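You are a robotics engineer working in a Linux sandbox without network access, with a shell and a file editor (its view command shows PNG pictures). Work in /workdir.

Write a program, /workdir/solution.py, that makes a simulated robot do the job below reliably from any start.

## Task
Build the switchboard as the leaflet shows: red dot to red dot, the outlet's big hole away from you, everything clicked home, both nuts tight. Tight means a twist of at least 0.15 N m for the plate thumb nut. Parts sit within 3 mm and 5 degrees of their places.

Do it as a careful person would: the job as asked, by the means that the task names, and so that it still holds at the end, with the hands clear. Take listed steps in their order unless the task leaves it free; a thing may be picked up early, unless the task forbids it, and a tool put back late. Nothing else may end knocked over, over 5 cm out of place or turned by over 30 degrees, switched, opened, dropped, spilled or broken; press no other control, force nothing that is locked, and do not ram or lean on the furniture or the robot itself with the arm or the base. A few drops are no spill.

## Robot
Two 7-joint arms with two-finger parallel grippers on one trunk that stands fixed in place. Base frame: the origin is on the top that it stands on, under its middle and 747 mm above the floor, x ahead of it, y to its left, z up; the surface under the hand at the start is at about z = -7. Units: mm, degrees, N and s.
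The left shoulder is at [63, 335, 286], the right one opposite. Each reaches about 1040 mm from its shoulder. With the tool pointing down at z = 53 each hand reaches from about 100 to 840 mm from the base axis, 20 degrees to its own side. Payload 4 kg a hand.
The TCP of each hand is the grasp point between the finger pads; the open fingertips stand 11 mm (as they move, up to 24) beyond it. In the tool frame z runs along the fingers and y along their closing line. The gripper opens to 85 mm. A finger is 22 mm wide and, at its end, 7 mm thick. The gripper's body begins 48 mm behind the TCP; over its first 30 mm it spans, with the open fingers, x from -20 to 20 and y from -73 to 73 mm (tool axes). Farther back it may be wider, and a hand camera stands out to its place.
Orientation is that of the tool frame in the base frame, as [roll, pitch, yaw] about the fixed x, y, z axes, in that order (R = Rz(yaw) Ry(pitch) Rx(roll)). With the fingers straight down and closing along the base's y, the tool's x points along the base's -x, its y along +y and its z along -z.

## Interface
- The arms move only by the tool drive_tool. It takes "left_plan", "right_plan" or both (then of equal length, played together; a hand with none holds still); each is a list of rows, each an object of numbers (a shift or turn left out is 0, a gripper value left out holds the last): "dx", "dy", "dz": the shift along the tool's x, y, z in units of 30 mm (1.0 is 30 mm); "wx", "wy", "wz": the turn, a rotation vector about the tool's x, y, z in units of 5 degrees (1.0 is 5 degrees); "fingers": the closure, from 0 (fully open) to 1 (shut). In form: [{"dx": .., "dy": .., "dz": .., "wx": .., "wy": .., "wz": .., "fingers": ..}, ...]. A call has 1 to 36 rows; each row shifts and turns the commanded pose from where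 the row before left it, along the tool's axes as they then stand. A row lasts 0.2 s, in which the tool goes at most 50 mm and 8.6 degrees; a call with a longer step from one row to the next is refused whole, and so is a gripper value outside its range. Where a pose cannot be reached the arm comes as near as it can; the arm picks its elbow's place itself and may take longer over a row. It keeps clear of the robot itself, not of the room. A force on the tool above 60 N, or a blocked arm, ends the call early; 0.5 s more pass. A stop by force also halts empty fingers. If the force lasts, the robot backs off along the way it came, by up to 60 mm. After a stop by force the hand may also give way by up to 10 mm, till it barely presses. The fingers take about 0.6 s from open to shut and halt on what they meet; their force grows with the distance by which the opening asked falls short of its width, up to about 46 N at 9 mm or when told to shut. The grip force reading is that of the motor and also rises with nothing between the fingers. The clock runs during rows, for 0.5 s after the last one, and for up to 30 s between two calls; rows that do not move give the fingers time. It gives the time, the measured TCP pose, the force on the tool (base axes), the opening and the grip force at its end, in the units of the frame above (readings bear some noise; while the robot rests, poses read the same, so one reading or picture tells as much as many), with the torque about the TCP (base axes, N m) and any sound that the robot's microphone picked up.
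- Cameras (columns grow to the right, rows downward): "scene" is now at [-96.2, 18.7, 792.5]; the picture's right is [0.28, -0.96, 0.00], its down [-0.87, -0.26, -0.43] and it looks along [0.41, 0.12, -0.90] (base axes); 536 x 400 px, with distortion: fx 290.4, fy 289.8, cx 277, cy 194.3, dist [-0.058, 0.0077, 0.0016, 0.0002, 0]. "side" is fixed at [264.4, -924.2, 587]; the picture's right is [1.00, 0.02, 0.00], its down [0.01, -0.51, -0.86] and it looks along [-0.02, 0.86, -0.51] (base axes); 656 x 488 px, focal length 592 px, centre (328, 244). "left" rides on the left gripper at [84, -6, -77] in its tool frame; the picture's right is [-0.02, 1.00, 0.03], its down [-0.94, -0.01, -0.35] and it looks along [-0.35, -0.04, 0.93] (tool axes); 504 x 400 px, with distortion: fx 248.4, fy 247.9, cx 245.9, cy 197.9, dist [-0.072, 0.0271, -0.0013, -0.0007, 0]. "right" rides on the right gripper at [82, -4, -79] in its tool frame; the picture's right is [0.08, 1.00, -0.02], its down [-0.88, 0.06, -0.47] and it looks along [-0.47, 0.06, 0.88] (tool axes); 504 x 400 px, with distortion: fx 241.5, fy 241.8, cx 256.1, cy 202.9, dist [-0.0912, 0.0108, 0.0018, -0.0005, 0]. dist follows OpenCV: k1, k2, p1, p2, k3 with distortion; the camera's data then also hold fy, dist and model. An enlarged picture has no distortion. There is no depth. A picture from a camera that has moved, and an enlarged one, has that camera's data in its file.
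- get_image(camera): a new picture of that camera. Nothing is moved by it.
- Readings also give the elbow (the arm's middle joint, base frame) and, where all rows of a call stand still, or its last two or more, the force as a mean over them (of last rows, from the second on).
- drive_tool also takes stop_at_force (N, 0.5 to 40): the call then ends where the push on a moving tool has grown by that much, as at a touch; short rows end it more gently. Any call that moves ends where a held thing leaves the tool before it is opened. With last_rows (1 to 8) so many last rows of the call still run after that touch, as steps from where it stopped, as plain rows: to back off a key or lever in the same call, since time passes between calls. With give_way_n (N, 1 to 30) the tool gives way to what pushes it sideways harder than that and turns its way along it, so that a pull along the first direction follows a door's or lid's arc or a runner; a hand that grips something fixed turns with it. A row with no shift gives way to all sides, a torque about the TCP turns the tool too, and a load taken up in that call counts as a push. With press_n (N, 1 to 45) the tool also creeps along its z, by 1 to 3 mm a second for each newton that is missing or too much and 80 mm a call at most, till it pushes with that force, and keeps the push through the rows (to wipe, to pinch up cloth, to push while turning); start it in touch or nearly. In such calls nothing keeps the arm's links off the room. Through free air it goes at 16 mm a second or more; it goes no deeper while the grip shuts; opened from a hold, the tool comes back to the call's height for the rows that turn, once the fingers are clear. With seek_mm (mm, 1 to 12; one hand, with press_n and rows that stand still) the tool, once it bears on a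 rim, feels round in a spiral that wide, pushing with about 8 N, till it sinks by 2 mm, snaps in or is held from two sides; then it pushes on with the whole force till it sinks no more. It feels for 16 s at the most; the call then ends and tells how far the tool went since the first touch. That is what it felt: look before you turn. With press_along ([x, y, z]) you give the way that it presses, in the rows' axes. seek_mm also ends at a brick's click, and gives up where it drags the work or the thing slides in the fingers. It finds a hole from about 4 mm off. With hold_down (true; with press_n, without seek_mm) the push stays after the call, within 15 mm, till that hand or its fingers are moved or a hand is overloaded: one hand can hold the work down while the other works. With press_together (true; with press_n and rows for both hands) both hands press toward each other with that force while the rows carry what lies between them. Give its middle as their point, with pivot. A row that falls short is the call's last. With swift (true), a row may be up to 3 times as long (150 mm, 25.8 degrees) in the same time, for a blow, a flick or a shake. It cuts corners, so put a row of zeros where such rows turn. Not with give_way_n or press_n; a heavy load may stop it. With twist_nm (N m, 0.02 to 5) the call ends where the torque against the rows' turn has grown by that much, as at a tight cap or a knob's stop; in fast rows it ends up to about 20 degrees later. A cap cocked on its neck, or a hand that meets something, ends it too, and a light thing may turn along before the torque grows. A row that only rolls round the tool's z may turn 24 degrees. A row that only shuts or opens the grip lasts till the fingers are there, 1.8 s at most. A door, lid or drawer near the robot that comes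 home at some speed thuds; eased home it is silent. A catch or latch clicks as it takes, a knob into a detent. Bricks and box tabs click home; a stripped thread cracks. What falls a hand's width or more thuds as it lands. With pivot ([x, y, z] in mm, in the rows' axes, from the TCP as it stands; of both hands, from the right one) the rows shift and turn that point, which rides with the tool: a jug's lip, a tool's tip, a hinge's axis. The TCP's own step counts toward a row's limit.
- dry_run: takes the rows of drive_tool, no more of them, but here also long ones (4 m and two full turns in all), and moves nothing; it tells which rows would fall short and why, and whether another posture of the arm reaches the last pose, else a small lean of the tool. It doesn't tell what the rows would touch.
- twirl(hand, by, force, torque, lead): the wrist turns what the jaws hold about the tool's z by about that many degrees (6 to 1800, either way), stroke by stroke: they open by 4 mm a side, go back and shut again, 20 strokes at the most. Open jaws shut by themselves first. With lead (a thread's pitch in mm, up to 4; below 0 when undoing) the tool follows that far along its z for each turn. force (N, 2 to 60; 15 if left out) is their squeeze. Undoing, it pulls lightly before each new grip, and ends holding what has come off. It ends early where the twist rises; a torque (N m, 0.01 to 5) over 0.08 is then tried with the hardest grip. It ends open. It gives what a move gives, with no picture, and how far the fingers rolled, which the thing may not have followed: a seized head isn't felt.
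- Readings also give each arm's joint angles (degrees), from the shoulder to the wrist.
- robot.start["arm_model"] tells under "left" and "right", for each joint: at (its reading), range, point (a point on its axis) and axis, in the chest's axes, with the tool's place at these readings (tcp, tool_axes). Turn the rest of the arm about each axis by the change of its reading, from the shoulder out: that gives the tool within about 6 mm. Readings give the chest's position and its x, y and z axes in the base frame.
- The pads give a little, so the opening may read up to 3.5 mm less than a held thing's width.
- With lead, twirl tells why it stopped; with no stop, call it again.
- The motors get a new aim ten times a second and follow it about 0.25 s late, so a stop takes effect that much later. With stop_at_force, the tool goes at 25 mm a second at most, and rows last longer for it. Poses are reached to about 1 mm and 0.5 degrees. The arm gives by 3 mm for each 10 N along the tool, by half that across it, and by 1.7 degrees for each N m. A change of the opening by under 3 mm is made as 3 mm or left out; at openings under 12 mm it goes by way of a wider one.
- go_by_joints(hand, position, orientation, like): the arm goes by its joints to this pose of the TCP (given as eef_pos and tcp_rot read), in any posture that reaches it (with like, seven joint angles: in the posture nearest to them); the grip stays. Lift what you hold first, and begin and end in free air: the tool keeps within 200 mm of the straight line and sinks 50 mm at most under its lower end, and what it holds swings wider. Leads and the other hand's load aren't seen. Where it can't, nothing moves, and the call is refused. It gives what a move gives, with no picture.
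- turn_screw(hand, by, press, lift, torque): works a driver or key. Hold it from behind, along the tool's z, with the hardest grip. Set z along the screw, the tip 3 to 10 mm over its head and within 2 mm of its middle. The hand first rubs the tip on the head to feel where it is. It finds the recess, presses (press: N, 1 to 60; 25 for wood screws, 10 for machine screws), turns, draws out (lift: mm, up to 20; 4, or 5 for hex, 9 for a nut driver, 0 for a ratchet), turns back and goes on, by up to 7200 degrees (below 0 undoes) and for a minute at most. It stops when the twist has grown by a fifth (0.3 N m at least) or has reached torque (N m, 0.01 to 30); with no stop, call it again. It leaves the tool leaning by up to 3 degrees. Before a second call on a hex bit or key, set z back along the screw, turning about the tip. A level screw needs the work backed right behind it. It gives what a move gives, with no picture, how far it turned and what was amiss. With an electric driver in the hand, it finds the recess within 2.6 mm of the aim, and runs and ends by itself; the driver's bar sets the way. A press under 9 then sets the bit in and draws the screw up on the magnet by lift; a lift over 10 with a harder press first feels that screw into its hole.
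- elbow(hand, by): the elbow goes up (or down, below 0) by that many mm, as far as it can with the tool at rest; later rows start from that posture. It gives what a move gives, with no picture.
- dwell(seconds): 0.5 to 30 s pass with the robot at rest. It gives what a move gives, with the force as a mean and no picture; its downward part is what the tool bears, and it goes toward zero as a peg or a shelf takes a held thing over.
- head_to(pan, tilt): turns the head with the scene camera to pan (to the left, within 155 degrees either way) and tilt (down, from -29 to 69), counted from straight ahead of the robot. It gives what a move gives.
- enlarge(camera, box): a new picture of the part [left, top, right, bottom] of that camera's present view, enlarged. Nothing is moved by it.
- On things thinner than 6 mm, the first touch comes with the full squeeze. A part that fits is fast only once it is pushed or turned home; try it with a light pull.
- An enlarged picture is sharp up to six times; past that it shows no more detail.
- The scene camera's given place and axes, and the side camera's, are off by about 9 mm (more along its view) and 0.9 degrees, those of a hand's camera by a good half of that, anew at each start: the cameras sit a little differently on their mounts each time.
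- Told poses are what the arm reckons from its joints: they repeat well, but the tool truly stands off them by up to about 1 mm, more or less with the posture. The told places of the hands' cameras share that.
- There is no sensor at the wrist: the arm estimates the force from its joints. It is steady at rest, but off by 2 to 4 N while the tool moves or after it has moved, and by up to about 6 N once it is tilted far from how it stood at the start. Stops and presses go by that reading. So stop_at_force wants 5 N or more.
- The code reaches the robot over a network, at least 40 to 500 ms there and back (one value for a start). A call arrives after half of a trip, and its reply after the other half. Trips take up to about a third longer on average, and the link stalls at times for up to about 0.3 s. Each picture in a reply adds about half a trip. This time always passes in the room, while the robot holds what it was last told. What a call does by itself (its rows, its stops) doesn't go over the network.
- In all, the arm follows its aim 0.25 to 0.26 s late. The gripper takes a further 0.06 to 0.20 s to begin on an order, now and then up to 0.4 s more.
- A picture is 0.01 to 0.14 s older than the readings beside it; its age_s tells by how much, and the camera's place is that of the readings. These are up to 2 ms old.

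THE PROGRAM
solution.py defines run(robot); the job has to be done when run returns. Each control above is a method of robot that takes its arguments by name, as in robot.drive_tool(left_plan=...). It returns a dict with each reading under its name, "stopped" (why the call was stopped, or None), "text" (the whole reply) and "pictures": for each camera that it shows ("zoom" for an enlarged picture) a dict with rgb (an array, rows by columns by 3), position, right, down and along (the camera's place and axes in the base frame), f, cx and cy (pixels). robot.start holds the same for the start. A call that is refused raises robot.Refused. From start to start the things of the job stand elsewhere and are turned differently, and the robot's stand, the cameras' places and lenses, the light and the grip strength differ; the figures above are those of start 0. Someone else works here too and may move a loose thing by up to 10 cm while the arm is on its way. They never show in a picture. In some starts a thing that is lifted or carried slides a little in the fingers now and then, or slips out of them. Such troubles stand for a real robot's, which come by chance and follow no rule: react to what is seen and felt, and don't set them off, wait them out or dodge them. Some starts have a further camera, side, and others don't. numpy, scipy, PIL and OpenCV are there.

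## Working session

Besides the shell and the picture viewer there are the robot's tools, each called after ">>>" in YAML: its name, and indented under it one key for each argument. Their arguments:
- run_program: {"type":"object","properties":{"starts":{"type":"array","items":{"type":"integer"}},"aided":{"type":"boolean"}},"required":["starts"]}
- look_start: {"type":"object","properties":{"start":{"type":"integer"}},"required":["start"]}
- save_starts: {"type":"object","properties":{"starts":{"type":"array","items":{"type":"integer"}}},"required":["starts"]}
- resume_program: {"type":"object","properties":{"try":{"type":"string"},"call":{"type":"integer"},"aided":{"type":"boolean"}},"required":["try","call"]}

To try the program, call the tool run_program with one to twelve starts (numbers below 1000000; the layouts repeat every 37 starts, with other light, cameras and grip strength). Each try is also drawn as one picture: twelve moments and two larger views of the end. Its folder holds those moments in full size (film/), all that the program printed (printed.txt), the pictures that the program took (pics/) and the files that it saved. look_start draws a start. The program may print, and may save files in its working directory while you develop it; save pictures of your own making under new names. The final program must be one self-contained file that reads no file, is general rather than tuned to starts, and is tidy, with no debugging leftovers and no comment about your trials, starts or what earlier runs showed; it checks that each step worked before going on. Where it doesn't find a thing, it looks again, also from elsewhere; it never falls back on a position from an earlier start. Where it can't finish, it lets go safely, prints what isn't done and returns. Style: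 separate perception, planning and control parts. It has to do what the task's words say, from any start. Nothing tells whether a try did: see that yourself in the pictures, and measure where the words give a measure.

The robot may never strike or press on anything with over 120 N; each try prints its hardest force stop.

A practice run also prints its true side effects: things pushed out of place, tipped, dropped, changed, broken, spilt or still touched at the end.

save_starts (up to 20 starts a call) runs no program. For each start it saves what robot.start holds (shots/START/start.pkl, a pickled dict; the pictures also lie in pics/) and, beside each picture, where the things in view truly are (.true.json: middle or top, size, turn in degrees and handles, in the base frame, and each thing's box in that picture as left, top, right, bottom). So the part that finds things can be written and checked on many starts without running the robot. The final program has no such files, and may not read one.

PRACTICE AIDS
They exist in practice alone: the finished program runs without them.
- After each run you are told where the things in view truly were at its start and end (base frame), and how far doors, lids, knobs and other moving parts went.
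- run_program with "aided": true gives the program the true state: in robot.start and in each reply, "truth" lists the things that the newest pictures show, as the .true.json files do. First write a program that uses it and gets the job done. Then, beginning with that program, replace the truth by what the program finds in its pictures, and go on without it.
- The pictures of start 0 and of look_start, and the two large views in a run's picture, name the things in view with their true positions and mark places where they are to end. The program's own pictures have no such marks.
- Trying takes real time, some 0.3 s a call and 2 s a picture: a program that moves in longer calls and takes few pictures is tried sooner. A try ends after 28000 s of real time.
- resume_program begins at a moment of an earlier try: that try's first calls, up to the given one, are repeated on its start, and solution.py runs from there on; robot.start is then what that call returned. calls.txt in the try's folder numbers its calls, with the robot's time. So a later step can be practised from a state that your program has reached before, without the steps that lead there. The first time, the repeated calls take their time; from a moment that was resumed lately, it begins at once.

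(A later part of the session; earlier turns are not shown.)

```bash
cd /workdir && cat src/g_recognise.py src/h_scene.py
```

```text
# Logarithmic ranges: brightness against the table's and blueness, first on upright faces, which mirror
# the table, then on level ones; last the greenness.
LOOKS = {
    "white": ((-0.5, 3.0), (-0.15, 0.12), (0.3, 3.0), (-0.12, 0.1), (-0.03, 0.03)),
    "dark": ((-4.0, -0.85), (-0.1, 0.35), (-2.0, -0.35), (-0.1, 0.1), (-0.05, 0.06)),
    "hole": ((-4.0, -0.6), (-1.0, 0.4), (-4.0, -0.5), (-1.0, 0.4), (-0.2, 0.2)),
    "pocket": ((-4.0, -0.6), (-2.0, 0.2), (-4.0, -0.2), (-2.0, 0.2), (-0.1, 1.0)),
    "steel": ((-0.8, 0.6), (-0.12, 0.3), (-0.3, 1.5), (-0.12, 0.08), (-0.04, 0.04)),
    "mirror": ((-0.9, 0.6), (-0.12, 0.4), (-0.6, 1.2), (-0.12, 0.2), (-0.06, 0.06)),
    "grey": ((-1.5, -0.4), (-0.15, 0.2), (-0.3, 0.4), (-0.07, 0.07), (-0.04, 0.04)),
    "cream": ((-0.7, 0.5), (-0.4, -0.12), (-0.2, 1.0), (-0.3, -0.08), (-0.02, 0.12)),
    "green": ((-2.0, 1.0), (0.0, 0.7), (-1.0, 1.0), (-0.1, 0.5), (0.16, 2.0)),
    "blue": ((-2.0, 1.0), (0.5, 3.0), (-1.0, 1.0), (0.5, 3.0), (-0.3, 0.16)),
    "red": ((-2.0, 1.0), (-3.0, 0.0), (-1.0, 1.0), (-3.0, -0.2), (-2.0, -0.22)),
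    "wood": ((-2.0, 0.0), (-1.2, -0.1), (-1.2, 0.4), (-1.3, -0.25), (-0.2, 0.12)),
    "brass": ((-2.0, 2.0), (-3.0, -0.4), (-1.0, 2.0), (-3.0, -0.3), (0.0, 1.0)),
    "print": ((-4.0, 3.0), (-3.0, 3.0), (-4.0, 3.0), (-3.0, 3.0), (-3.0, 3.0)),
}
COLOURS = np.array(sorted([*LOOKS, "table"]))


class Evidence:
    """How much better each colour would explain each bit of a view than the known things do."""

    STRIDE = 3

    def __init__(self, view):
        self.view = view
        coarse = np.s_[::self.STRIDE, ::self.STRIDE]
        colours = view.colours
        light, blue, green, table, wood = (layer[coarse].ravel() for layer in (
            colours.light, colours.blue, colours.green, colours.table, colours.wood))
        self.shape = view.clear[coarse].shape
        self.pixels = np.indices(self.shape)[::-1].reshape(2, -1).T * float(self.STRIDE)

        def within(values, limits, soft):
            return ramp(values, limits[0] - soft, limits[0]) * ramp(values, limits[1] + soft, limits[1])

        def match(colour):
            if colour == "table":
                return [np.maximum(table * ramp(light, -1.2, -0.8), wood / 2)] * 2
            looks = LOOKS[colour]
            return [within(light, looks[k], 0.3) * within(blue, looks[k + 1], 0.1) * within(green, looks[4], 0.06)
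                    for k in (0, 2)]

        matches = np.array([match(colour) for colour in COLOURS])
        colour, self.distance, normal = first_hits(view, view.others, self.pixels)
        known = matches[COLOURS.searchsorted(colour), :, np.arange(len(colour))].max(axis=1)
        self.gains = (matches - np.maximum(known, 0.15)) * view.clear[coarse].ravel()

    def oddness(self, kinds):
        """A picture of how much each bit looks like a part of these kinds that isn't known yet."""
        colours = {solid.colour for kind in kinds for solid in kind.solids[:2]} - {"mirror"}
        odd = self.gains[COLOURS.searchsorted(list(colours))].max(axis=(0, 1)).reshape(self.shape)
        return np.kron(odd.clip(0), np.ones((self.STRIDE,) * 2, np.float32))[:self.view.size[1], :self.view.size[0]]

    def rough_scores(self, kind, poses, share):
        """The area that a part would explain at each pose, from a share of its specks."""
        points, normals, colours = (values[:int(share * len(values))] for values in kind.specks)
        local = inverse(self.view.pose) @ poses
        seen = apply(local, points)
        cells = np.rint((seen[..., :2] / seen[..., 2:] * self.view.focal + self.view.centre) / self.STRIDE)
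        inside = np.all((cells >= 0) & (cells < self.shape[::-1]), axis=-1)
        index = np.where(inside, cells @ [1, self.shape[1]], 0).astype(int)
        distance = np.sqrt(np.einsum("npi,npi->np", seen, seen))
        eyes = -np.einsum("ni,nij->nj", local[:, :3, 3], local[:, :3, :3])
        area = np.maximum(eyes @ normals.T - np.sum(points * normals, axis=1), 0) / distance
        level = poses[:, 2, :3] @ unit(normals).T > 0.75
        gain = self.gains[COLOURS.searchsorted(colours), level.astype(int), index]
        return np.sum(gain * area * (inside & (distance < self.distance[index] + 2)), axis=1) / share

    def score(self, kind, pose):
        """The area that a part at a pose explains, and the area that it shows."""
        colour, distance, normal = first_hits(self.view, [(pose, kind.solids)], self.pixels)
        shown = np.flatnonzero((distance < self.distance + 2) & self.view.shows(self.pixels))
        area = (self.STRIDE * self.view.depth(pose[:3, 3]) / self.view.focal[0]) ** 2
        gain = self.gains[COLOURS.searchsorted(colour[shown]), (normal[shown, 2] > 0.75).astype(int), shown]
        return np.array([gain.sum(), len(shown)]) * area


class Sighting:
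    """A guess at a part, fitted to the edges in some views, and how well the views bear it out."""

    def __init__(self, evidence, kind, pose, slack, axes=np.eye(4)):
        frame = axes.copy()
        frame[:3, 3] = apply(pose, kind.middle)
        fit = Fit([each.view for each in evidence], kind.solids, pose, slack, (2.5, 1.2, 0.8), frame)
        self.kind, self.pose, self.support = kind, fit.pose, fit.support
        score, area = sum(each.score(kind, fit.pose) for each in evidence)
        self.match = score / max(area, 100.0)
        self.merit = score * (0.3 + self.support)
        self.edges = fit.count * fit.support

    @property
    def sure(self):
        return self.match > 0.35 and self.support > 0.68

    @property
    def likely(self):
        return self.match > 0.2 and self.support > 0.52


def best_of(*sightings):
    return max(sightings, key=lambda sighting: sighting.merit)


def climb(evidence, kind, seeds, spread, keep, axes=np.eye(4)):
    """Improves the best of some poses by chance steps of some spread along and about the axes.

    Returns the best score and pose.
    """
    def scores_of(poses, share):
        chunks = np.array_split(poses, len(poses) // 120 + 1)
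        return sum(np.concatenate([each.rough_scores(kind, chunk, share) for chunk in chunks]) for each in evidence)

    chance = np.random.default_rng(0)
    poses = seeds[np.argsort(-scores_of(seeds, 0.2))[:keep]]
    for size in np.geomspace(1, 0.15, 9):
        tries = max(24, 90 // len(poses))
        steps = chance.normal(size=(len(poses) * tries, 6)) * spread * size
        steps[::tries] = 0
        moved = np.repeat(poses @ shift(*kind.middle), tries, axis=0)
        moved[:, :3, :3] = turns(steps[:, 3:] @ axes[:3, :3].T)[:, :3, :3] @ moved[:, :3, :3]
        moved[:, :3, 3] += steps[:, :3] @ axes[:3, :3].T
        moved = moved @ shift(*-kind.middle)
        scores = scores_of(moved, 0.35 if size > 0.4 else 1.0).reshape(-1, tries)
        best = np.arange(len(poses)) * tries + scores.argmax(axis=1)
        poses = moved[best[np.argsort(-scores.max(axis=1))[:max(2, int(0.75 * len(poses)))]]]
    return scores.max(), poses[0]


def scattered(pose, kind, spread, count):
    """Poses strewn about one, up to some spread along and about its level axes."""
    steps = np.random.default_rng(0).uniform(-1, 1, (count, 6)) * spread
    frame = shift(*apply(pose, kind.middle)) @ turn(z=heading(pose[:3, 0]))
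    return frame @ turns(steps[:, 3:], steps[:, :3]) @ inverse(frame) @ pose


def lying_like(pose, kind):
    """The pose of a part that is turned like this one and lies on the origin."""
    centred = shift(*-apply(pose, kind.middle)) @ pose
    return shift(z=-apply(centred, kind.corners)[:, 2].min()) @ centred


def resting_poses(kind, point):
    """For each face that a part can lie on, poses turned every way about a point of its support."""
    faces = [np.eye(4), turn(x=90), turn(x=180)] + ([turn(y=90), turn(y=-90), turn(x=-90)] if kind.turns else [])
    places = turns([(0, 0, yaw) for yaw in range(0, 360, 20) for _ in range(5)],
                   point + np.tile([(0, 0, 0), (6, 0, 0), (-6, 0, 0), (0, 6, 0), (0, -6, 0)], (18, 1)))
    return [places @ lying_like(face, kind) for face in faces]


def look_alikes(part, kinds):
    """The kinds and poses that look much like a part."""
    kind = part.kind
    if not kind.in_row:
        changes = [np.eye(4), turn(y=180)]
    else:
        changes = [turn(z=angle) for angle in range(0, 360, 90 if kind.size[0] > kind.size[1] else 180)]
    return itertools.product([other for other in kinds if np.array_equal(other.grip_size, kind.grip_size)],
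                             [part.pose @ shift(*kind.middle) @ change @ shift(*-kind.middle) for change in changes])


def recognise(views, kinds, point, anyhow=False):
    """The likeliest small part that lies flat on a point, or else leans there anyhow."""
    def sighting(kind, pose):
        tilt = 5 if anyhow or kind.turns else 0.1
        return Sighting(evidence, kind, pose, (3, 3, 1, tilt, tilt, 6))

    evidence = [Evidence(view) for view in views]
    starts = sorted(((kind, seeds) for kind in kinds for seeds in resting_poses(kind, point)),
                    key=lambda start: -sum(each.rough_scores(*start, 0.2) for each in evidence).max())
    guesses = [(*climb(evidence, kind, seeds, (3.5, 3.5, 0.5, 0, 0, 10), 4), kind) for kind, seeds in starts[:16]]
    if anyhow:
        places = point + np.random.default_rng(0).uniform((-9, -9, -8), (9, 9, 30), (3000, 3))
        for kind in kinds:
            seeds = poses_of(Rotation.random(3000, 0), places) @ shift(*-kind.middle)
            guesses.append((*climb(evidence, kind, seeds, (3, 3, 3, 12, 12, 12), 50), kind))
    guesses.sort(key=lambda guess: -guess[0])
    best = best_of(*(sighting(kind, pose) for _, pose, kind in guesses[:6]))
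    if not best.kind.in_row:
        return max((sighting(*guess) for guess in look_alikes(best, kinds)),
                   key=lambda each: each.edges * (1 + 0.03 * each.pose[2, 2]))
    return sighting(*max(look_alikes(best, kinds), key=lambda guess: sum(each.score(*guess)[0] for each in evidence)))


def follow(views, part, slack, axes=np.eye(4)):
    """A sighting of a part that should be within about some slack of its pose."""
    evidence = [Evidence(view) for view in views]
    sighting = Sighting(evidence, part.kind, part.pose, np.divide(slack, 5), axes)
    if sighting.support < 0.85:
        _, pose = climb(evidence, part.kind, np.array([part.pose] * 4), np.array(slack), 4, axes)
        if part.kind.turns is None:
            pose = pose @ turn(z=-turn_of(inverse(part.pose) @ pose)[2])
        sighting.merit *= 1.05
        return best_of(sighting, *(Sighting(evidence, part.kind, start, slack, axes) for start in (part.pose, pose)))
    return sighting


def mistaken(view, part, kinds):
    """Whether a view shows a module of another kind than thought, or one that is the other way round."""
    evidence = Evidence(view)
    best = max(evidence.score(*guess)[0] for guess in look_alikes(part, kinds))
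    return part.kind.in_row and best > evidence.score(part.kind, part.pose)[0] + 70


def find_long_part(views, part):
    """The likeliest pose of the grid or the plate, which has been moved or has fallen from where it was."""
    evidence = [Evidence(view) for view in views]
    seeds = np.vstack([scattered(part.pose, part.kind, (110, 110, 6, 8, 0, 25), 4000),
                       scattered(shift(z=-25) @ part.pose, part.kind, (25, 35, 35, 30, 10, 10), 4000)])
    return climb(evidence, part.kind, seeds, (10, 4, 4, 8, 2, 2), 40, part.pose)[1]


def measure_long_part(views, part):
    """A sighting of the grid or the plate from close views of its ends."""
    evidence = [Evidence(view) for view in views]
    seeds = scattered(part.pose, part.kind, (6, 5, 7, 14, 1, 1.5), 800)
    _, pose = climb(evidence, part.kind, seeds, (2, 2, 2, 4, 0.7, 0.7), 8, part.pose)
    if part.kind.name in DOT_X:
        pose = red_dot_first(views, Part(part.kind, pose))
    best = Sighting(evidence, part.kind, pose, (3, 3, 3, 5, 1, 1), pose)
    for z, pitch in itertools.product((-2, 2, -4, 4), (-0.6, 0.6)):
        if best.support < 0.88:
            start = best.pose @ shift(z=z) @ turn(y=pitch)
            best = best_of(best, Sighting(evidence, part.kind, start, (3, 3, 3, 5, 1, 1), pose))
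    return best


class Scene:
    """What is known of the table and of the things on it.

    `parts` lists neither what a hand holds nor what is `lost`. `free` is where parts may be laid down.
    """

    def __init__(self, plan, kinds, box_pose):
        self.level, self.top, self.kinds = plan.level, plan.top, kinds
        self.small_kinds = [kind for kind in kinds.values() if not kind.long]
        self.box = Part(kinds["box"], box_pose, fitted=True)
        self.parts, self.lost = [self.box], []
        self.furnish(plan)

    def furnish(self, plan):
        self.furniture = plan.furniture(self.parts)
        self.free = Plan.grown(self.top, -40)
        for part in self.parts:
            self.free &= ~Plan.footprint(part.corners)

    def named(self, name):
        return [part for part in self.parts if part.kind.name == name]

    def loose(self, name):
        return [part for part in self.named(name) if not part.fitted]

    def surplus(self, name):
        """How many more parts of a kind are known than the kit has."""
        return len(self.named(name)) - sum(step.name == name for step in STEPS)

    def missing(self, long):
        return [kind for name, kind in self.kinds.items() if kind.long == long and self.surplus(name) < 0]

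    def note(self, sighting):
        log('note', sighting.kind.name, apply(sighting.pose, sighting.kind.middle), round(angle_between(sighting.pose[:3, 2], UP)), f'm {sighting.match:.2f} s {sighting.support:.2f}', check(sighting))
        if sighting.likely:
            self.parts.append(Part(sighting.kind, sighting.pose))

    def lose(self, part):
        self.parts = [other for other in self.parts if other is not part]
        self.lost.append(part)

    def heights(self, without=None):
        heights = self.furniture.copy()
        for part in self.parts:
            if part is not without:
                stand_on(heights, part.pose, part.kind.solids)
        return heights

    def dress(self, views, *without):
        """Tells the views which known things they may show."""
        for view in views:
            view.others = [(part.pose, part.kind.solids) for part in self.parts if part not in without]
        return views

    def seat(self, step):
        """The pose of a step's part when it is fitted."""
        base = self.named(step.base)[0]
        return base.pose @ shift(step.x * base.kind.scale, 0, step.z * base.kind.scale)

    def align(self, view, base):
        """Corrects the pose of the box, or of the grid with all that is clicked into it, from a view."""
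        base = self.named(base)[0]
        clicked = [step.name for step in STEPS if step.clicks and step.base == base.kind.name]
        group = [base] + [part for part in self.parts if part.fitted and part.kind.name in clicked]
        solids = [solid.moved(inverse(base.pose) @ part.pose) for part in group for solid in part.kind.solids]
        fit = Fit(self.dress([view], *group), solids, base.pose, (1.5, 1.5, 0.3, 0, 0, 0.4), (2.0, 1.0, 0.6), base.pose)
        log('align', base.kind.name, (inverse(base.pose) @ fit.pose)[:3, 3], round(turn_of(inverse(base.pose) @ fit.pose)[2], 2), round(fit.support, 2), fit.count)
        if fit.support > 0.5:
            change = fit.pose @ inverse(base.pose)
            for part in self.parts if base is self.box else group:
                part.pose = change @ part.pose if part.fitted else part.pose
        return fit.support > 0.5

    def forget_moved(self, views):
        """Drops the loose parts that the views show to be no longer at their places."""
        for part in [part for part in self.parts if not part.fitted]:
            showing = [view for view in views if view.shows(view.project(part.corners), 2).mean() > 0.7]
            if showing:
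                view = min(showing, key=lambda view: norm(view.eye - part.middle))
                score, area = Evidence(*self.dress([view], part)).score(part.kind, part.pose)
                log('still', part.kind.name, round(score / max(area, 1), 2))
                if area > 200 and score < 0.25 * area:
                    self.lose(part)

    def odd_places(self, views):
        """Points of the table, or of things on it, where the views show something like a missing small part."""
        kinds, points = self.missing(long=False), Plan.points()
        points[..., 2] = cv2.medianBlur(self.heights(), 5)
        odd = Plan.blend(self.dress(views), points + 12 * UP, lambda view: [Evidence(view).oddness(kinds)])[0]
        tall = self.furniture > self.level + 13
        odd = cv2.GaussianBlur(odd * (Plan.grown(self.top, -10) & ~tall), (0, 0), 6 / Plan.CELL)
        odd *= np.interp(Plan.depth_in(self.top & ~(tall & (points[..., 0] > 200))), (0, 70), (0.45, 1))
        places = []
        while odd.max() > 0.13 and len(places) < 24:
            cell = np.unravel_index(odd.argmax(), odd.shape)
            distance = norm(points[..., :2] - points[cell][:2])
            weights = np.maximum(odd - 0.4 * odd[cell], 0)[distance < 26]
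            places.append(np.append(np.average(points[distance < 26], 0, weights)[:2], points[cell][2]))
            log('odd', places[-1], round(float(odd[cell]), 2))
            odd[norm(points[..., :2] - places[-1][:2]) < 30] = 0
        return places


def rough_scene(plan):
    """A scene with the box alone, taken a little larger than usual, where a plan shows it."""
    kinds = make_kinds(1.04)
    _, pose = plan.locate(kinds["box"])
    return Scene(plan, kinds, shift(z=plan.level + BOARD_HEIGHT + BOX_HEIGHT) @ pose)
```

```bash
cd /workdir && cat src/k_kin.py src/l_room.py src/n_plan.py
```

```text
# =============================================================================
# Planning
# =============================================================================

class ArmModel:
    """Kinematics of one arm, from the model that the robot tells."""

    SWIVELS = np.radians([0.0, 15, -15, 30, -30])[:, None]

    def __init__(self, model, chest):
        self.low, self.high = np.array(model["range"], float).T
        self.points, self.axes = np.zeros((7, 3)), np.zeros((7, 3))
        frame = chest.copy()
        for i, (point, axis) in enumerate(zip(np.array(model["point"]), np.array(model["axis"]))):
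            self.points[i], self.axes[i] = apply(frame, point), unit(frame[:3, :3] @ axis)
            frame = frame @ shift(*point) @ turn(*(-axis * model["at"][i])) @ shift(*-point)
        tool = shift(*model["tcp"])
        tool[:3, :3] = Rotation.from_matrix(np.array(model["tool_axes"]).T).as_matrix()
        self.tool = frame @ tool
        self.shoulder = np.array([*self.points[0, :2], self.points[1, 2]])
        self.upper, self.fore = np.diff(self.points[[1, 3, 5], 2])
        self.hand = self.tool[2, 3] - self.points[5, 2]
        self.signs = np.sign(self.axes.sum(axis=1))

    def forward(self, postures):
        """Tool poses for rows of joint angles."""
        frames = np.eye(4)
        for point, axis, angles in zip(self.points, self.axes, postures.T):
            frames = frames @ turns(np.outer(angles, axis), point) @ shift(*-point)
        return frames @ self.tool

    def postures(self, poses):
        """For each tool pose the easiest elbow-up posture and its strain, which is inf out of reach."""
        reach = (poses[:, :3, 3] - self.hand * poses[:, :3, 2] - self.shoulder)[:, None]
        span, along = norm(reach)[..., None], unit(reach)
        foot = (self.upper ** 2 - self.fore ** 2 + span ** 2) / (2 * span)
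        above = unit(UP - along * along[..., 2:])
        out = above * np.cos(self.SWIVELS) + np.cross(along, above) * np.sin(self.SWIVELS)
        elbow = foot * along + np.sqrt(np.maximum(self.upper ** 2 - foot ** 2, 1.0)) * out
        upper, fore = unit(elbow), unit(reach - elbow)
        hinge = unit(np.cross(upper, fore))
        shoulder = self._zyz(np.stack([np.cross(hinge, upper), hinge, upper], -1))
        shoulder = np.where(np.abs(shoulder[..., 2:]) > 90, shoulder * [1, -1, 1] + [180, 0, 180], shoulder)
        wrist = np.stack([np.cross(hinge, fore), hinge, fore], -2) @ poses[:, None, :3, :3] @ self.tool[:3, :3].T
        bend = angle_between(upper, fore)[..., None]
        postures = wrap(np.concatenate([shoulder, bend, self._zyz(wrist)], -1) * self.signs)
        strain = self.strain(postures)
        return postures[np.arange(len(poses)), strain.argmin(axis=1)], strain.min(axis=1)

    def strain(self, postures):
        """How awkward postures are: near a stop, nearly stretched, or with twisted links."""
        room = np.minimum(postures - self.low, self.high - postures)
        room[..., 3] = np.minimum(room[..., 3] * 3, (postures[..., 3] - 14) / 1.5)
        room[..., 5] = np.minimum(room[..., 5], postures[..., 5] - 10)
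        margin = room.min(axis=-1)
        twist = 0.3 * np.abs(postures[..., 2]) + 0.1 * np.abs(postures[..., 4])
        return np.where(margin < 1.5, np.inf, 3 * np.maximum(0, 20 - margin) + twist)

    def stretched(self, posture):
        """A like posture with the hand pointing down, well away from the column."""
        return np.array([posture[0] - posture[2] / 2, 22, 0, 108, 0, 50, posture[6]])

    @staticmethod
    def effort(before, after):
        """About how many seconds it takes from one posture to another."""
        return np.max(np.abs(after - before) / [25, 25, 80, 25, 40, 40, 40], axis=-1)

    @staticmethod
    def _zyz(frames):
        return np.degrees(np.stack([np.arctan2(frames[..., 1, 2], frames[..., 0, 2]),
                                    np.arccos(np.clip(frames[..., 2, 2], -1, 1)),
                                    np.arctan2(frames[..., 2, 1], -frames[..., 2, 0])], -1))


class Room:
    """How high things stand at each place of the table."""

    WRIST = np.outer(np.linspace(-175, -340, 8), UP)

    def __init__(self, scene, without=None):
        self.level, self.heights = scene.level, scene.heights(without)
        self._grown = {}

    def headroom(self, points, radius):
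        """How far points are above all that stands within radius of them."""
        if radius not in self._grown:
            steps = round(radius / Plan.CELL)
            square = round(0.41 * steps)
            cross = cv2.getStructuringElement(cv2.MORPH_CROSS, (3, 3))
            self._grown[radius] = cv2.dilate(cv2.dilate(self.heights, cross, iterations=steps - square),
                                             np.ones((2 * square + 1,) * 2))
        return points[..., 2] - Plan.at(self._grown[radius], points)

    def finger_room(self, poses, width, radius=2):
        return self.headroom(apply(poses, hand_points(round(width))[0]), radius).min(axis=-1)

    def hand_room(self, poses, width):
        """Room to spare under the hand's body and the wrist."""
        return np.minimum(self.headroom(apply(poses, hand_points(round(width))[1]), 6).min(axis=-1) - 5,
                          self.headroom(apply(poses, self.WRIST), 58).min(axis=-1) - 55)

    def spare(self, poses, width, load=None):
        """Room under all of the hand and under what it holds."""
        spare = np.minimum(self.finger_room(poses, width, 6), self.hand_room(poses, width) + 5)
        if load:
            spare = np.minimum(spare, self.headroom(apply(poses @ load.within, load.kind.skin), 6).min(axis=-1))
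        return spare

    def in_sight(self, eyes, target):
        """Whether nothing stands between eyes and a target."""
        line = target + (eyes - target)[:, None] * np.linspace(0.05, 1, 60)[:, None]
        return self.headroom(line, 2).min(axis=-1) > 0


def routes(arm, room, goal):
    """Ways for an arm's tool to a goal that clear the room, the lowest first.

    Each follows the joints from one posture to the other, so that none runs into a stop,
    and begins and ends straight up or down.
    """
    model, start = arm.model, arm.aim
    (posture,), (strain,) = model.postures(goal[None])
    if strain == np.inf:
        return
    first, last = model.stretched(arm.joints), model.stretched(posture)
    high_ways = []
    for vias in ([], [first], [last], [first, last]):
        poses = joint_path(model, [arm.joints, *vias, posture], start, goal)
        natural = np.maximum(poses[:, 2, 3], min(start[2, 3], goal[2, 3]))
        least = poses[:, 2, 3] - room.spare(poses, arm.width, arm.load) + 12
        least[[0, -1]] = np.maximum(least, natural)[[0, -1]]
        for floor in [least] * bool(arm.load) + [np.maximum(least, natural)]:
            way = [*lifted(poses, floor, 25.0 if arm.load else 40.0), goal]
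            if least.max() < max(start[2, 3], goal[2, 3]) + 70:
                yield way
            else:
                high_ways.append((floor.max(), way))
    yield from (way for _, way in sorted(high_ways, key=lambda entry: entry[0]))


def joint_path(model, postures, start, goal):
    """Closely spaced tool poses through some postures, made to begin at start and end at goal."""
    poses = model.forward(np.vstack([np.linspace(before, after, int(40 * model.effort(before, after)) + 2)
                                     for before, after in zip(postures, postures[1:])]))
    share = np.linspace(0, 1, len(poses))[:, None]
    off = inverse(poses[[0, -1]]) @ np.array([start, goal])
    weights = np.hstack([1 - share, share])
    return poses @ turns(weights @ turn_of(off), weights @ off[:, :3, 3])


def lifted(poses, floor, step):
    """The poses in steps of about one row, at heights that rise once over a floor and sink again."""
    def steps():
        between = inverse(poses[:-1]) @ poses[1:]
        return norm(between[:, :3, 3]), norm(turn_of(between))

    lengths, angles = steps()
    way = np.append(0, np.cumsum(lengths + 2 * angles))
    heights = np.max(floor - 0.6 * np.maximum(np.abs(way[:, None] - way) - 25, 0), axis=1)
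    poses = poses.copy()
    poses[:, 2, 3] = np.minimum(np.maximum.accumulate(heights), np.maximum.accumulate(heights[::-1])[::-1])
    lengths, angles = steps()
    rows = np.append(0, np.cumsum(np.maximum(lengths / step, angles / 7.5) + 1e-6))
    marks = np.interp(np.linspace(0, rows[-1], int(rows[-1]) + 2), rows, np.arange(len(rows)))[1:-1]
    between = [blend(poses[int(mark)], poses[int(mark) + 1], mark % 1) for mark in marks]
    return [poses[0], poses[0], *between, poses[-1], poses[-1]]


class Viewpoints:
    """A spread of tool poses from which an arm's camera has a free view of a target."""

    def __init__(self, arm, room, target, distances, lowest_angle=24.0):
        draw = functools.partial(np.random.default_rng(0).uniform, size=1200)
        angles = np.column_stack([draw(0, 360), draw(155, 205), draw(-28, 32)])
        poses = poses_of(Rotation.from_euler("ZXY", angles, degrees=True))
        slopes = np.tan(np.radians([draw(-lowest_angle, -2), draw(-26, 26), draw(45, 45)])).T
        outward = -np.einsum("nij,nj->ni", poses[:, :3, :3], unit(slopes))
        eyes = target + outward * draw(*distances)[:, None]
        poses[:, :3, 3] = eyes - poses[:, :3, :3] @ arm.lens.eye
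        postures, strain = arm.model.postures(poses)
        strain += np.abs(postures[:, 2]) / 2 + np.maximum(12 - postures[:, 1], 0)
        strain += np.maximum(arm.side * postures[:, 0] - 70, 0) / 2
        good = np.flatnonzero((strain < 60) & (outward[:, 2] > 0.55) & (poses[:, 2, 3] > room.level + 90)
                              & room.in_sight(eyes, target))
        body = apply(poses[good], hand_points(85)[1][::4])
        good = good[(room.finger_room(poses[good], 85, 6) > 25) & (room.hand_room(poses[good], 85) > 20)
                    & (room.headroom(body, 24).min(axis=-1, initial=99) > 10)]
        self.arm, self.poses, self.postures, self.strain = arm, poses[good], postures[good], strain[good]
        self.outward, self.eyes = outward[good], eyes[good]

    def ranked(self, penalty):
        """The poses, those first that are soon reached and have a low penalty."""
        cost = self.arm.model.effort(self.arm.joints, self.postures) + 0.06 * self.strain + penalty
        return self.poses[np.argsort(cost)]

    def unlike(self, views, target):
        """Steep poses first if there are no views yet, else those from a new direction."""
        if not views:
            return self.ranked(0.3 * np.maximum(angle_between(self.outward, UP) - 12, 0))
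        novelty = np.min([angle_between(self.outward, view.eye - target) for view in views], axis=0)
        return self.ranked(0.4 * np.maximum(42 - novelty, 0))

    def most_varied(self, views):
        """Poses that differ most from these views in place and in turn."""
        axes = (self.poses @ self.arm.lens.pose)[:, :3, :3]
        novelty = np.min([norm(self.eyes - view.eye) / 3 + angle_between(axes[..., 2], view.pose[:3, 2])
                          + angle_between(axes[..., 0], view.pose[:3, 0]) / 2 for view in views], axis=0)
        return self.ranked(-0.15 * novelty)


def sweep_pose(arm, bearing, height=330.0):
    """A pose high over the table, so many degrees round to the arm's own side."""
    place = arm.model.shoulder + 380 * turn(z=arm.side * bearing)[:3, 0]
    return pointing_down([*place[:2], height], arm.side * (bearing + 90))


# The leans about the fingers' closing line at which a part may be taken, with their costs.
LEANS = {0: 0, 11: 2, -11: 2, 21: 4, -21: 4, 30: 7, -28: 5, -33: 7, 45: 9, 57: 9, 62: 7, 66: 9}
PAD = 11.0


class Grasp:
    """A way to hold a part: `pose` is the tool's, `within` the part's pose in the tool frame."""

    def __init__(self, kind, pose, within, width, cost):
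        self.kind, self.pose, self.within, self.width, self.cost = kind, pose, within, width, cost
        self.opening = min(width + 20, 85)

    def above(self, height):
        """The tool's pose that far up the way by which it comes in."""
        closing = self.pose[:3, 1]
        return shift(*height * unit(UP - closing * closing[2])) @ self.pose

    def agrees_with(self, width):
        return -4.5 < width - self.width < 3

    def raise_by(self, height):
        raised = shift(z=height) @ self.pose
        self.pose, self.within = raised, inverse(raised) @ self.pose @ self.within

    @property
    def suits_seat(self):
        """Whether the part can be fitted as it is held."""
        tool = inverse(self.within)
        tips = apply(tool, [(x, 0, tip_reach(self.width)) for x in (-PAD, PAD)])
        most_lean = 8 if self.kind.name == "nut" else 33
        return (abs(tool[1, 1]) > 0.97 and angle_between(tool[:3, 2], -UP) < most_lean
                and min(self.kind.lowest - 1.3, 0.8) < tips[:, 2].min() < self.kind.grip_middle[2] + 2.5)


def same_poses(part):
    """The poses that all describe a part as it lies."""
    up = part.pose[2, :3]
    angles = part.kind.turns or (range(0, 360, 20) if abs(up[2]) > 0.9 else [heading(up)])
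    return [part.pose @ turn(z=angle) for angle in angles]


def grasps(part):
    """All ways to take a part, each as deep as its support, its seat and a quarter turn allow."""
    kind = part.kind
    axes = {1: 0} if kind.long or kind.turns is None else {1: 0, 0: 1, 2: 15}
    offsets = (0, 25, -25, 50, -50, 80, -80) if kind.long else (0,)
    leans = {**LEANS, 4: 6, -4: 6, 7: 12, -7: 12} if kind.name == "nut" else LEANS
    for pose, axis, side, lean, offset in itertools.product(same_poses(part), axes, (1, -1), leans, offsets):
        closing = side * np.eye(3)[axis]
        slant = abs(closing @ pose[2, :3])
        if slant > 0.7 or (kind.long and abs(lean) > 25):
            continue
        up = unit(pose[2, :3] - closing * (closing @ pose[2, :3]))
        tool = np.eye(4)
        tool[:3, :3] = np.column_stack([np.cross(up, closing), closing, -up]) @ turn(y=lean)[:3, :3]
        middle, size = (kind.middle, kind.size) if axis == 2 else (kind.grip_middle, kind.grip_size)
        tip = middle + 6 * tool[:3, 2] + [offset, 0, 0]
        normals = [up, np.sign(lean) * np.cross(closing, up)] if abs(lean) > 25 else [up]
        limits = [(normal, np.min(kind.corners @ normal) + 2) for normal in normals]
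        if up[2] > 0.8 and abs(lean) <= 30:
            limits = [(UP, kind.lowest)]
            tip[0] += 2.5 * kind.in_row  # keeps the pads off the module that was fitted before
        for normal, level in limits:
            tip += normal * max(level - normal @ tip + PAD * abs(normal @ tool[:3, 0]), 0)
        tool[:3, 3] = tip - tip_reach(size[axis]) * tool[:3, 2]
        cost = leans[lean] + axes[axis] + abs(offset) / 12 + 15 * slant
        yield Grasp(kind, pose @ tool, inverse(tool), size[axis], cost)


def clear_grasps(room, part):
    """The grasps for which the hand has room, if need be less open or a little higher."""
    clear = []
    for width, group in itertools.groupby(sorted(grasps(part), key=lambda g: g.width), lambda g: g.width):
        group = list(group)
        poses = np.array([grasp.pose for grasp in group])
        openings = np.minimum(width + np.array([20, 13, 7]), 85)
        shut = np.minimum(room.finger_room(poses, width) - 1.0, room.hand_room(poses, width))
        lacks = -np.array([np.minimum(room.finger_room(poses, opening) - 1.0, room.hand_room(poses, opening))
                           for opening in openings]).clip(max=np.minimum(shut, 0))
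        costs = np.where(lacks < (3 if part.kind.long else 5), 2 * lacks + [[0], [1.5], [5]], np.inf)
        for grasp, lack, cost in zip(group, lacks.T, costs.T):
            if cost.min() < np.inf:
                grasp.opening, grasp.cost = openings[cost.argmin()], grasp.cost + cost.min()
                grasp.raise_by(lack[cost.argmin()])
                clear.append(grasp)
    return clear


def reach_costs(arm, poses, above=50.0):
    """Postures for tool poses, and what it costs to be there and somewhat higher."""
    postures, strain = arm.model.postures(poses)
    return postures, 0.12 * np.maximum(strain, arm.model.postures(shift(z=above) @ poses)[1])


def turns_to_go(poses):
    """Quarter turns that a part needs to stand upright."""
    return np.rint(angle_between(poses[..., :3, 2], UP) / 90)


Move = collections.namedtuple("Move", "cost arm grasp place final")


class Planner:
    """Finds the next move of a part toward its seat: straight there, or by way of a free spot on the table."""

    def __init__(self, crew, part, seat):
        self.crew, self.part, self.seat, self.kind = crew, part, seat, part.kind
        self.room = Room(crew.scene, part)

    def moves(self, whim):
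        """The moves that bring the part on, the best first. With more whim the choice varies more."""
        choice = clear_grasps(self.room, self.part)
        for grasp, extra in zip(choice, np.random.default_rng(whim).uniform(0, 3, len(choice))):
            grasp.cost += extra * max(whim - 1, 0)
        yield from self._fitting_moves(choice)[:5]
        found = 0
        for move in self._table_moves(choice):
            if found < 8 and self._leads_on(move):
                found += 1
                yield move

    def places_aside(self, arm):
        """Poses at which the arm can lay down the part that it holds, if need be on an edge."""
        arm.load.pose = arm.pose
        for lying in [*sorted(ways_to_lie(arm.load), key=turns_to_go), lying_like(self.part.pose, self.kind)]:
            yield from (place for _, place in self.spots(arm, arm.load, arm.joints, lying))

    def _picks(self, choice):
        """For each arm the grasps that it reaches, with postures and costs."""
        for arm in self.crew.arms if choice else ():
            postures, costs = reach_costs(arm, np.array([grasp.pose for grasp in choice]))
            costs += [grasp.cost for grasp in choice] + 0.3 * arm.model.effort(arm.joints, postures)
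            order = np.argsort(costs)[:np.isfinite(costs).sum()]
            if len(order):
                yield arm, [choice[i] for i in order], postures[order], costs[order] + (arm is not self.crew.working)

    def _fitting_moves(self, choice):
        moves = []
        for arm, held, postures, costs in self._picks([grasp for grasp in choice if grasp.suits_seat]):
            for angle in (0,) if self.kind.turns else (45,) if self.kind.name == "nut" else (-30, 0, 30):
                place = self.seat @ turn(z=angle)
                goals = place @ inverse(np.array([grasp.within for grasp in held]))
                ends, more = reach_costs(arm, goals)
                more += 0.5 * arm.model.effort(postures, ends)
                if self.kind.name == "nut":
                    more += 0.1 * np.maximum(-40 - ends[:, 6], 0)  # leaves the wrist room to screw
                fits = np.isfinite(more) & (self.room.hand_room(goals, held[0].width + 10) > 0)
                moves += [Move(costs[i] + more[i], arm, held[i], place, True) for i in np.flatnonzero(fits)]
        return sorted(moves, key=lambda move: move.cost)

    def _table_moves(self, choice):
        moves = []
        for arm, held, postures, costs in self._picks(choice):
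            options = [(cost + 25 * turns_to_go(lying), grasp, posture, lying)
                       for grasp, posture, cost in zip(held, postures, costs) for lying in ways_to_lie(grasp)]
            options.sort(key=lambda option: option[0])
            for _, group in itertools.groupby(options, lambda option: turns_to_go(option[3])):
                for cost, grasp, posture, lying in itertools.islice(group, 4):
                    moves += [Move(cost + more, arm, grasp, place, False)
                              for more, place in self.spots(arm, grasp, posture, lying)]
        return sorted(moves, key=lambda move: move.cost)[:80]

    def _leads_on(self, move):
        """Whether the part can be fitted, or turned further, from where a move leaves it."""
        choice = clear_grasps(self.room, Part(self.kind, move.place))
        if turns_to_go(move.place) == 0:
            return bool(self._fitting_moves(choice))
        return any(turns_to_go(lying) < turns_to_go(move.place) and cost < 14
                   for _, held, _, costs in self._picks(choice)
                   for grasp, cost in zip(held, costs) for lying in ways_to_lie(grasp))

    def _free_points(self):
        """Free points of the table, with a cost for being cramped or unhandy for an arm that reaches the seat."""
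        scene = self.crew.scene
        space = Plan.depth_in((self.room.heights < scene.level + 1) & scene.free)[::12, ::12]
        points, space = Plan.points(scene.level)[::12, ::12][space > 34], space[space > 34]
        unhandy = []
        for arm in self.crew.arms:
            distance, to_seat = (norm((place - arm.model.shoulder)[..., :2]) for place in (points, self.seat[:3, 3]))
            unhandy.append(0.06 * np.maximum(np.abs(distance - 450) - 130, 0) + 0.1 * max(abs(to_seat - 465) - 215, 0))
        cramped = 0.1 * np.maximum(75 - space, 0) + 0.04 * np.maximum(150 - points[:, 0], 0)
        return points, np.min(unhandy, axis=0) + cramped

    def spots(self, arm, grasp, posture, lying):
        """A few good poses, well apart and with their costs, at which a held part can be laid down so."""
        points, costs = self._free_points
        yaws = np.outer(np.arange(0, 360, 20), UP)
        places = turns(np.tile(yaws, (len(points), 1)), np.repeat(points, len(yaws), axis=0)) @ lying
        goals = places @ inverse(grasp.within)
        ends, more = reach_costs(arm, goals, 30.0)
        costs = np.repeat(costs, len(yaws)) + more + arm.model.effort(posture, ends)
        costs += norm(goals[:, :3, 3] - grasp.pose[:3, 3]) / 150
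        spots = []
        order = np.argsort(costs)[:np.isfinite(costs).sum()]
        for chunk in np.array_split(order, len(order) // 150 + 1) if len(order) else ():
            fits = ((self.room.hand_room(goals[chunk], grasp.opening) > 0)
                    & (self.room.finger_room(goals[chunk], grasp.opening, 6) > -0.5)
                    & (self.room.headroom(apply(places[chunk], self.kind.skin), 12).min(axis=-1) > -1.5))
            for i in chunk[fits]:
                if all(max(np.divide(gap(places[i], place), (120, 70))) > 1 for _, place in spots):
                    spots.append((costs[i], places[i]))
                if len(spots) == 4:
                    return spots
        return spots


def ways_to_lie(grasp):
    """Poses over the origin in which a held part can be laid on a level top without the hand touching it."""
    poses = []
    for face in (np.eye(4), turn(y=90), turn(y=-90), turn(x=90), turn(x=-90), turn(x=180)):
        tool = face @ inverse(grasp.within)
        if abs(tool[2, 1]) < 0.3 and -36 < np.degrees(np.arctan2(tool[2, 0], -tool[2, 2])) < 68:
            poses.append(lying_like(face, grasp.kind))
    return poses


def misfit(part, seat):
    """How far a part's farthest corner is beside its seated place, and how far above it."""
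    twist = heading((inverse(seat) @ part.pose)[:3, 0])
    nearest = min(part.kind.turns or [twist], key=lambda angle: abs(wrap(angle - twist)))
    off = part.corners - apply(seat @ turn(z=nearest), part.kind.corners)
    return norm(off[:, :2]).max(), off[:, 2].max()
```

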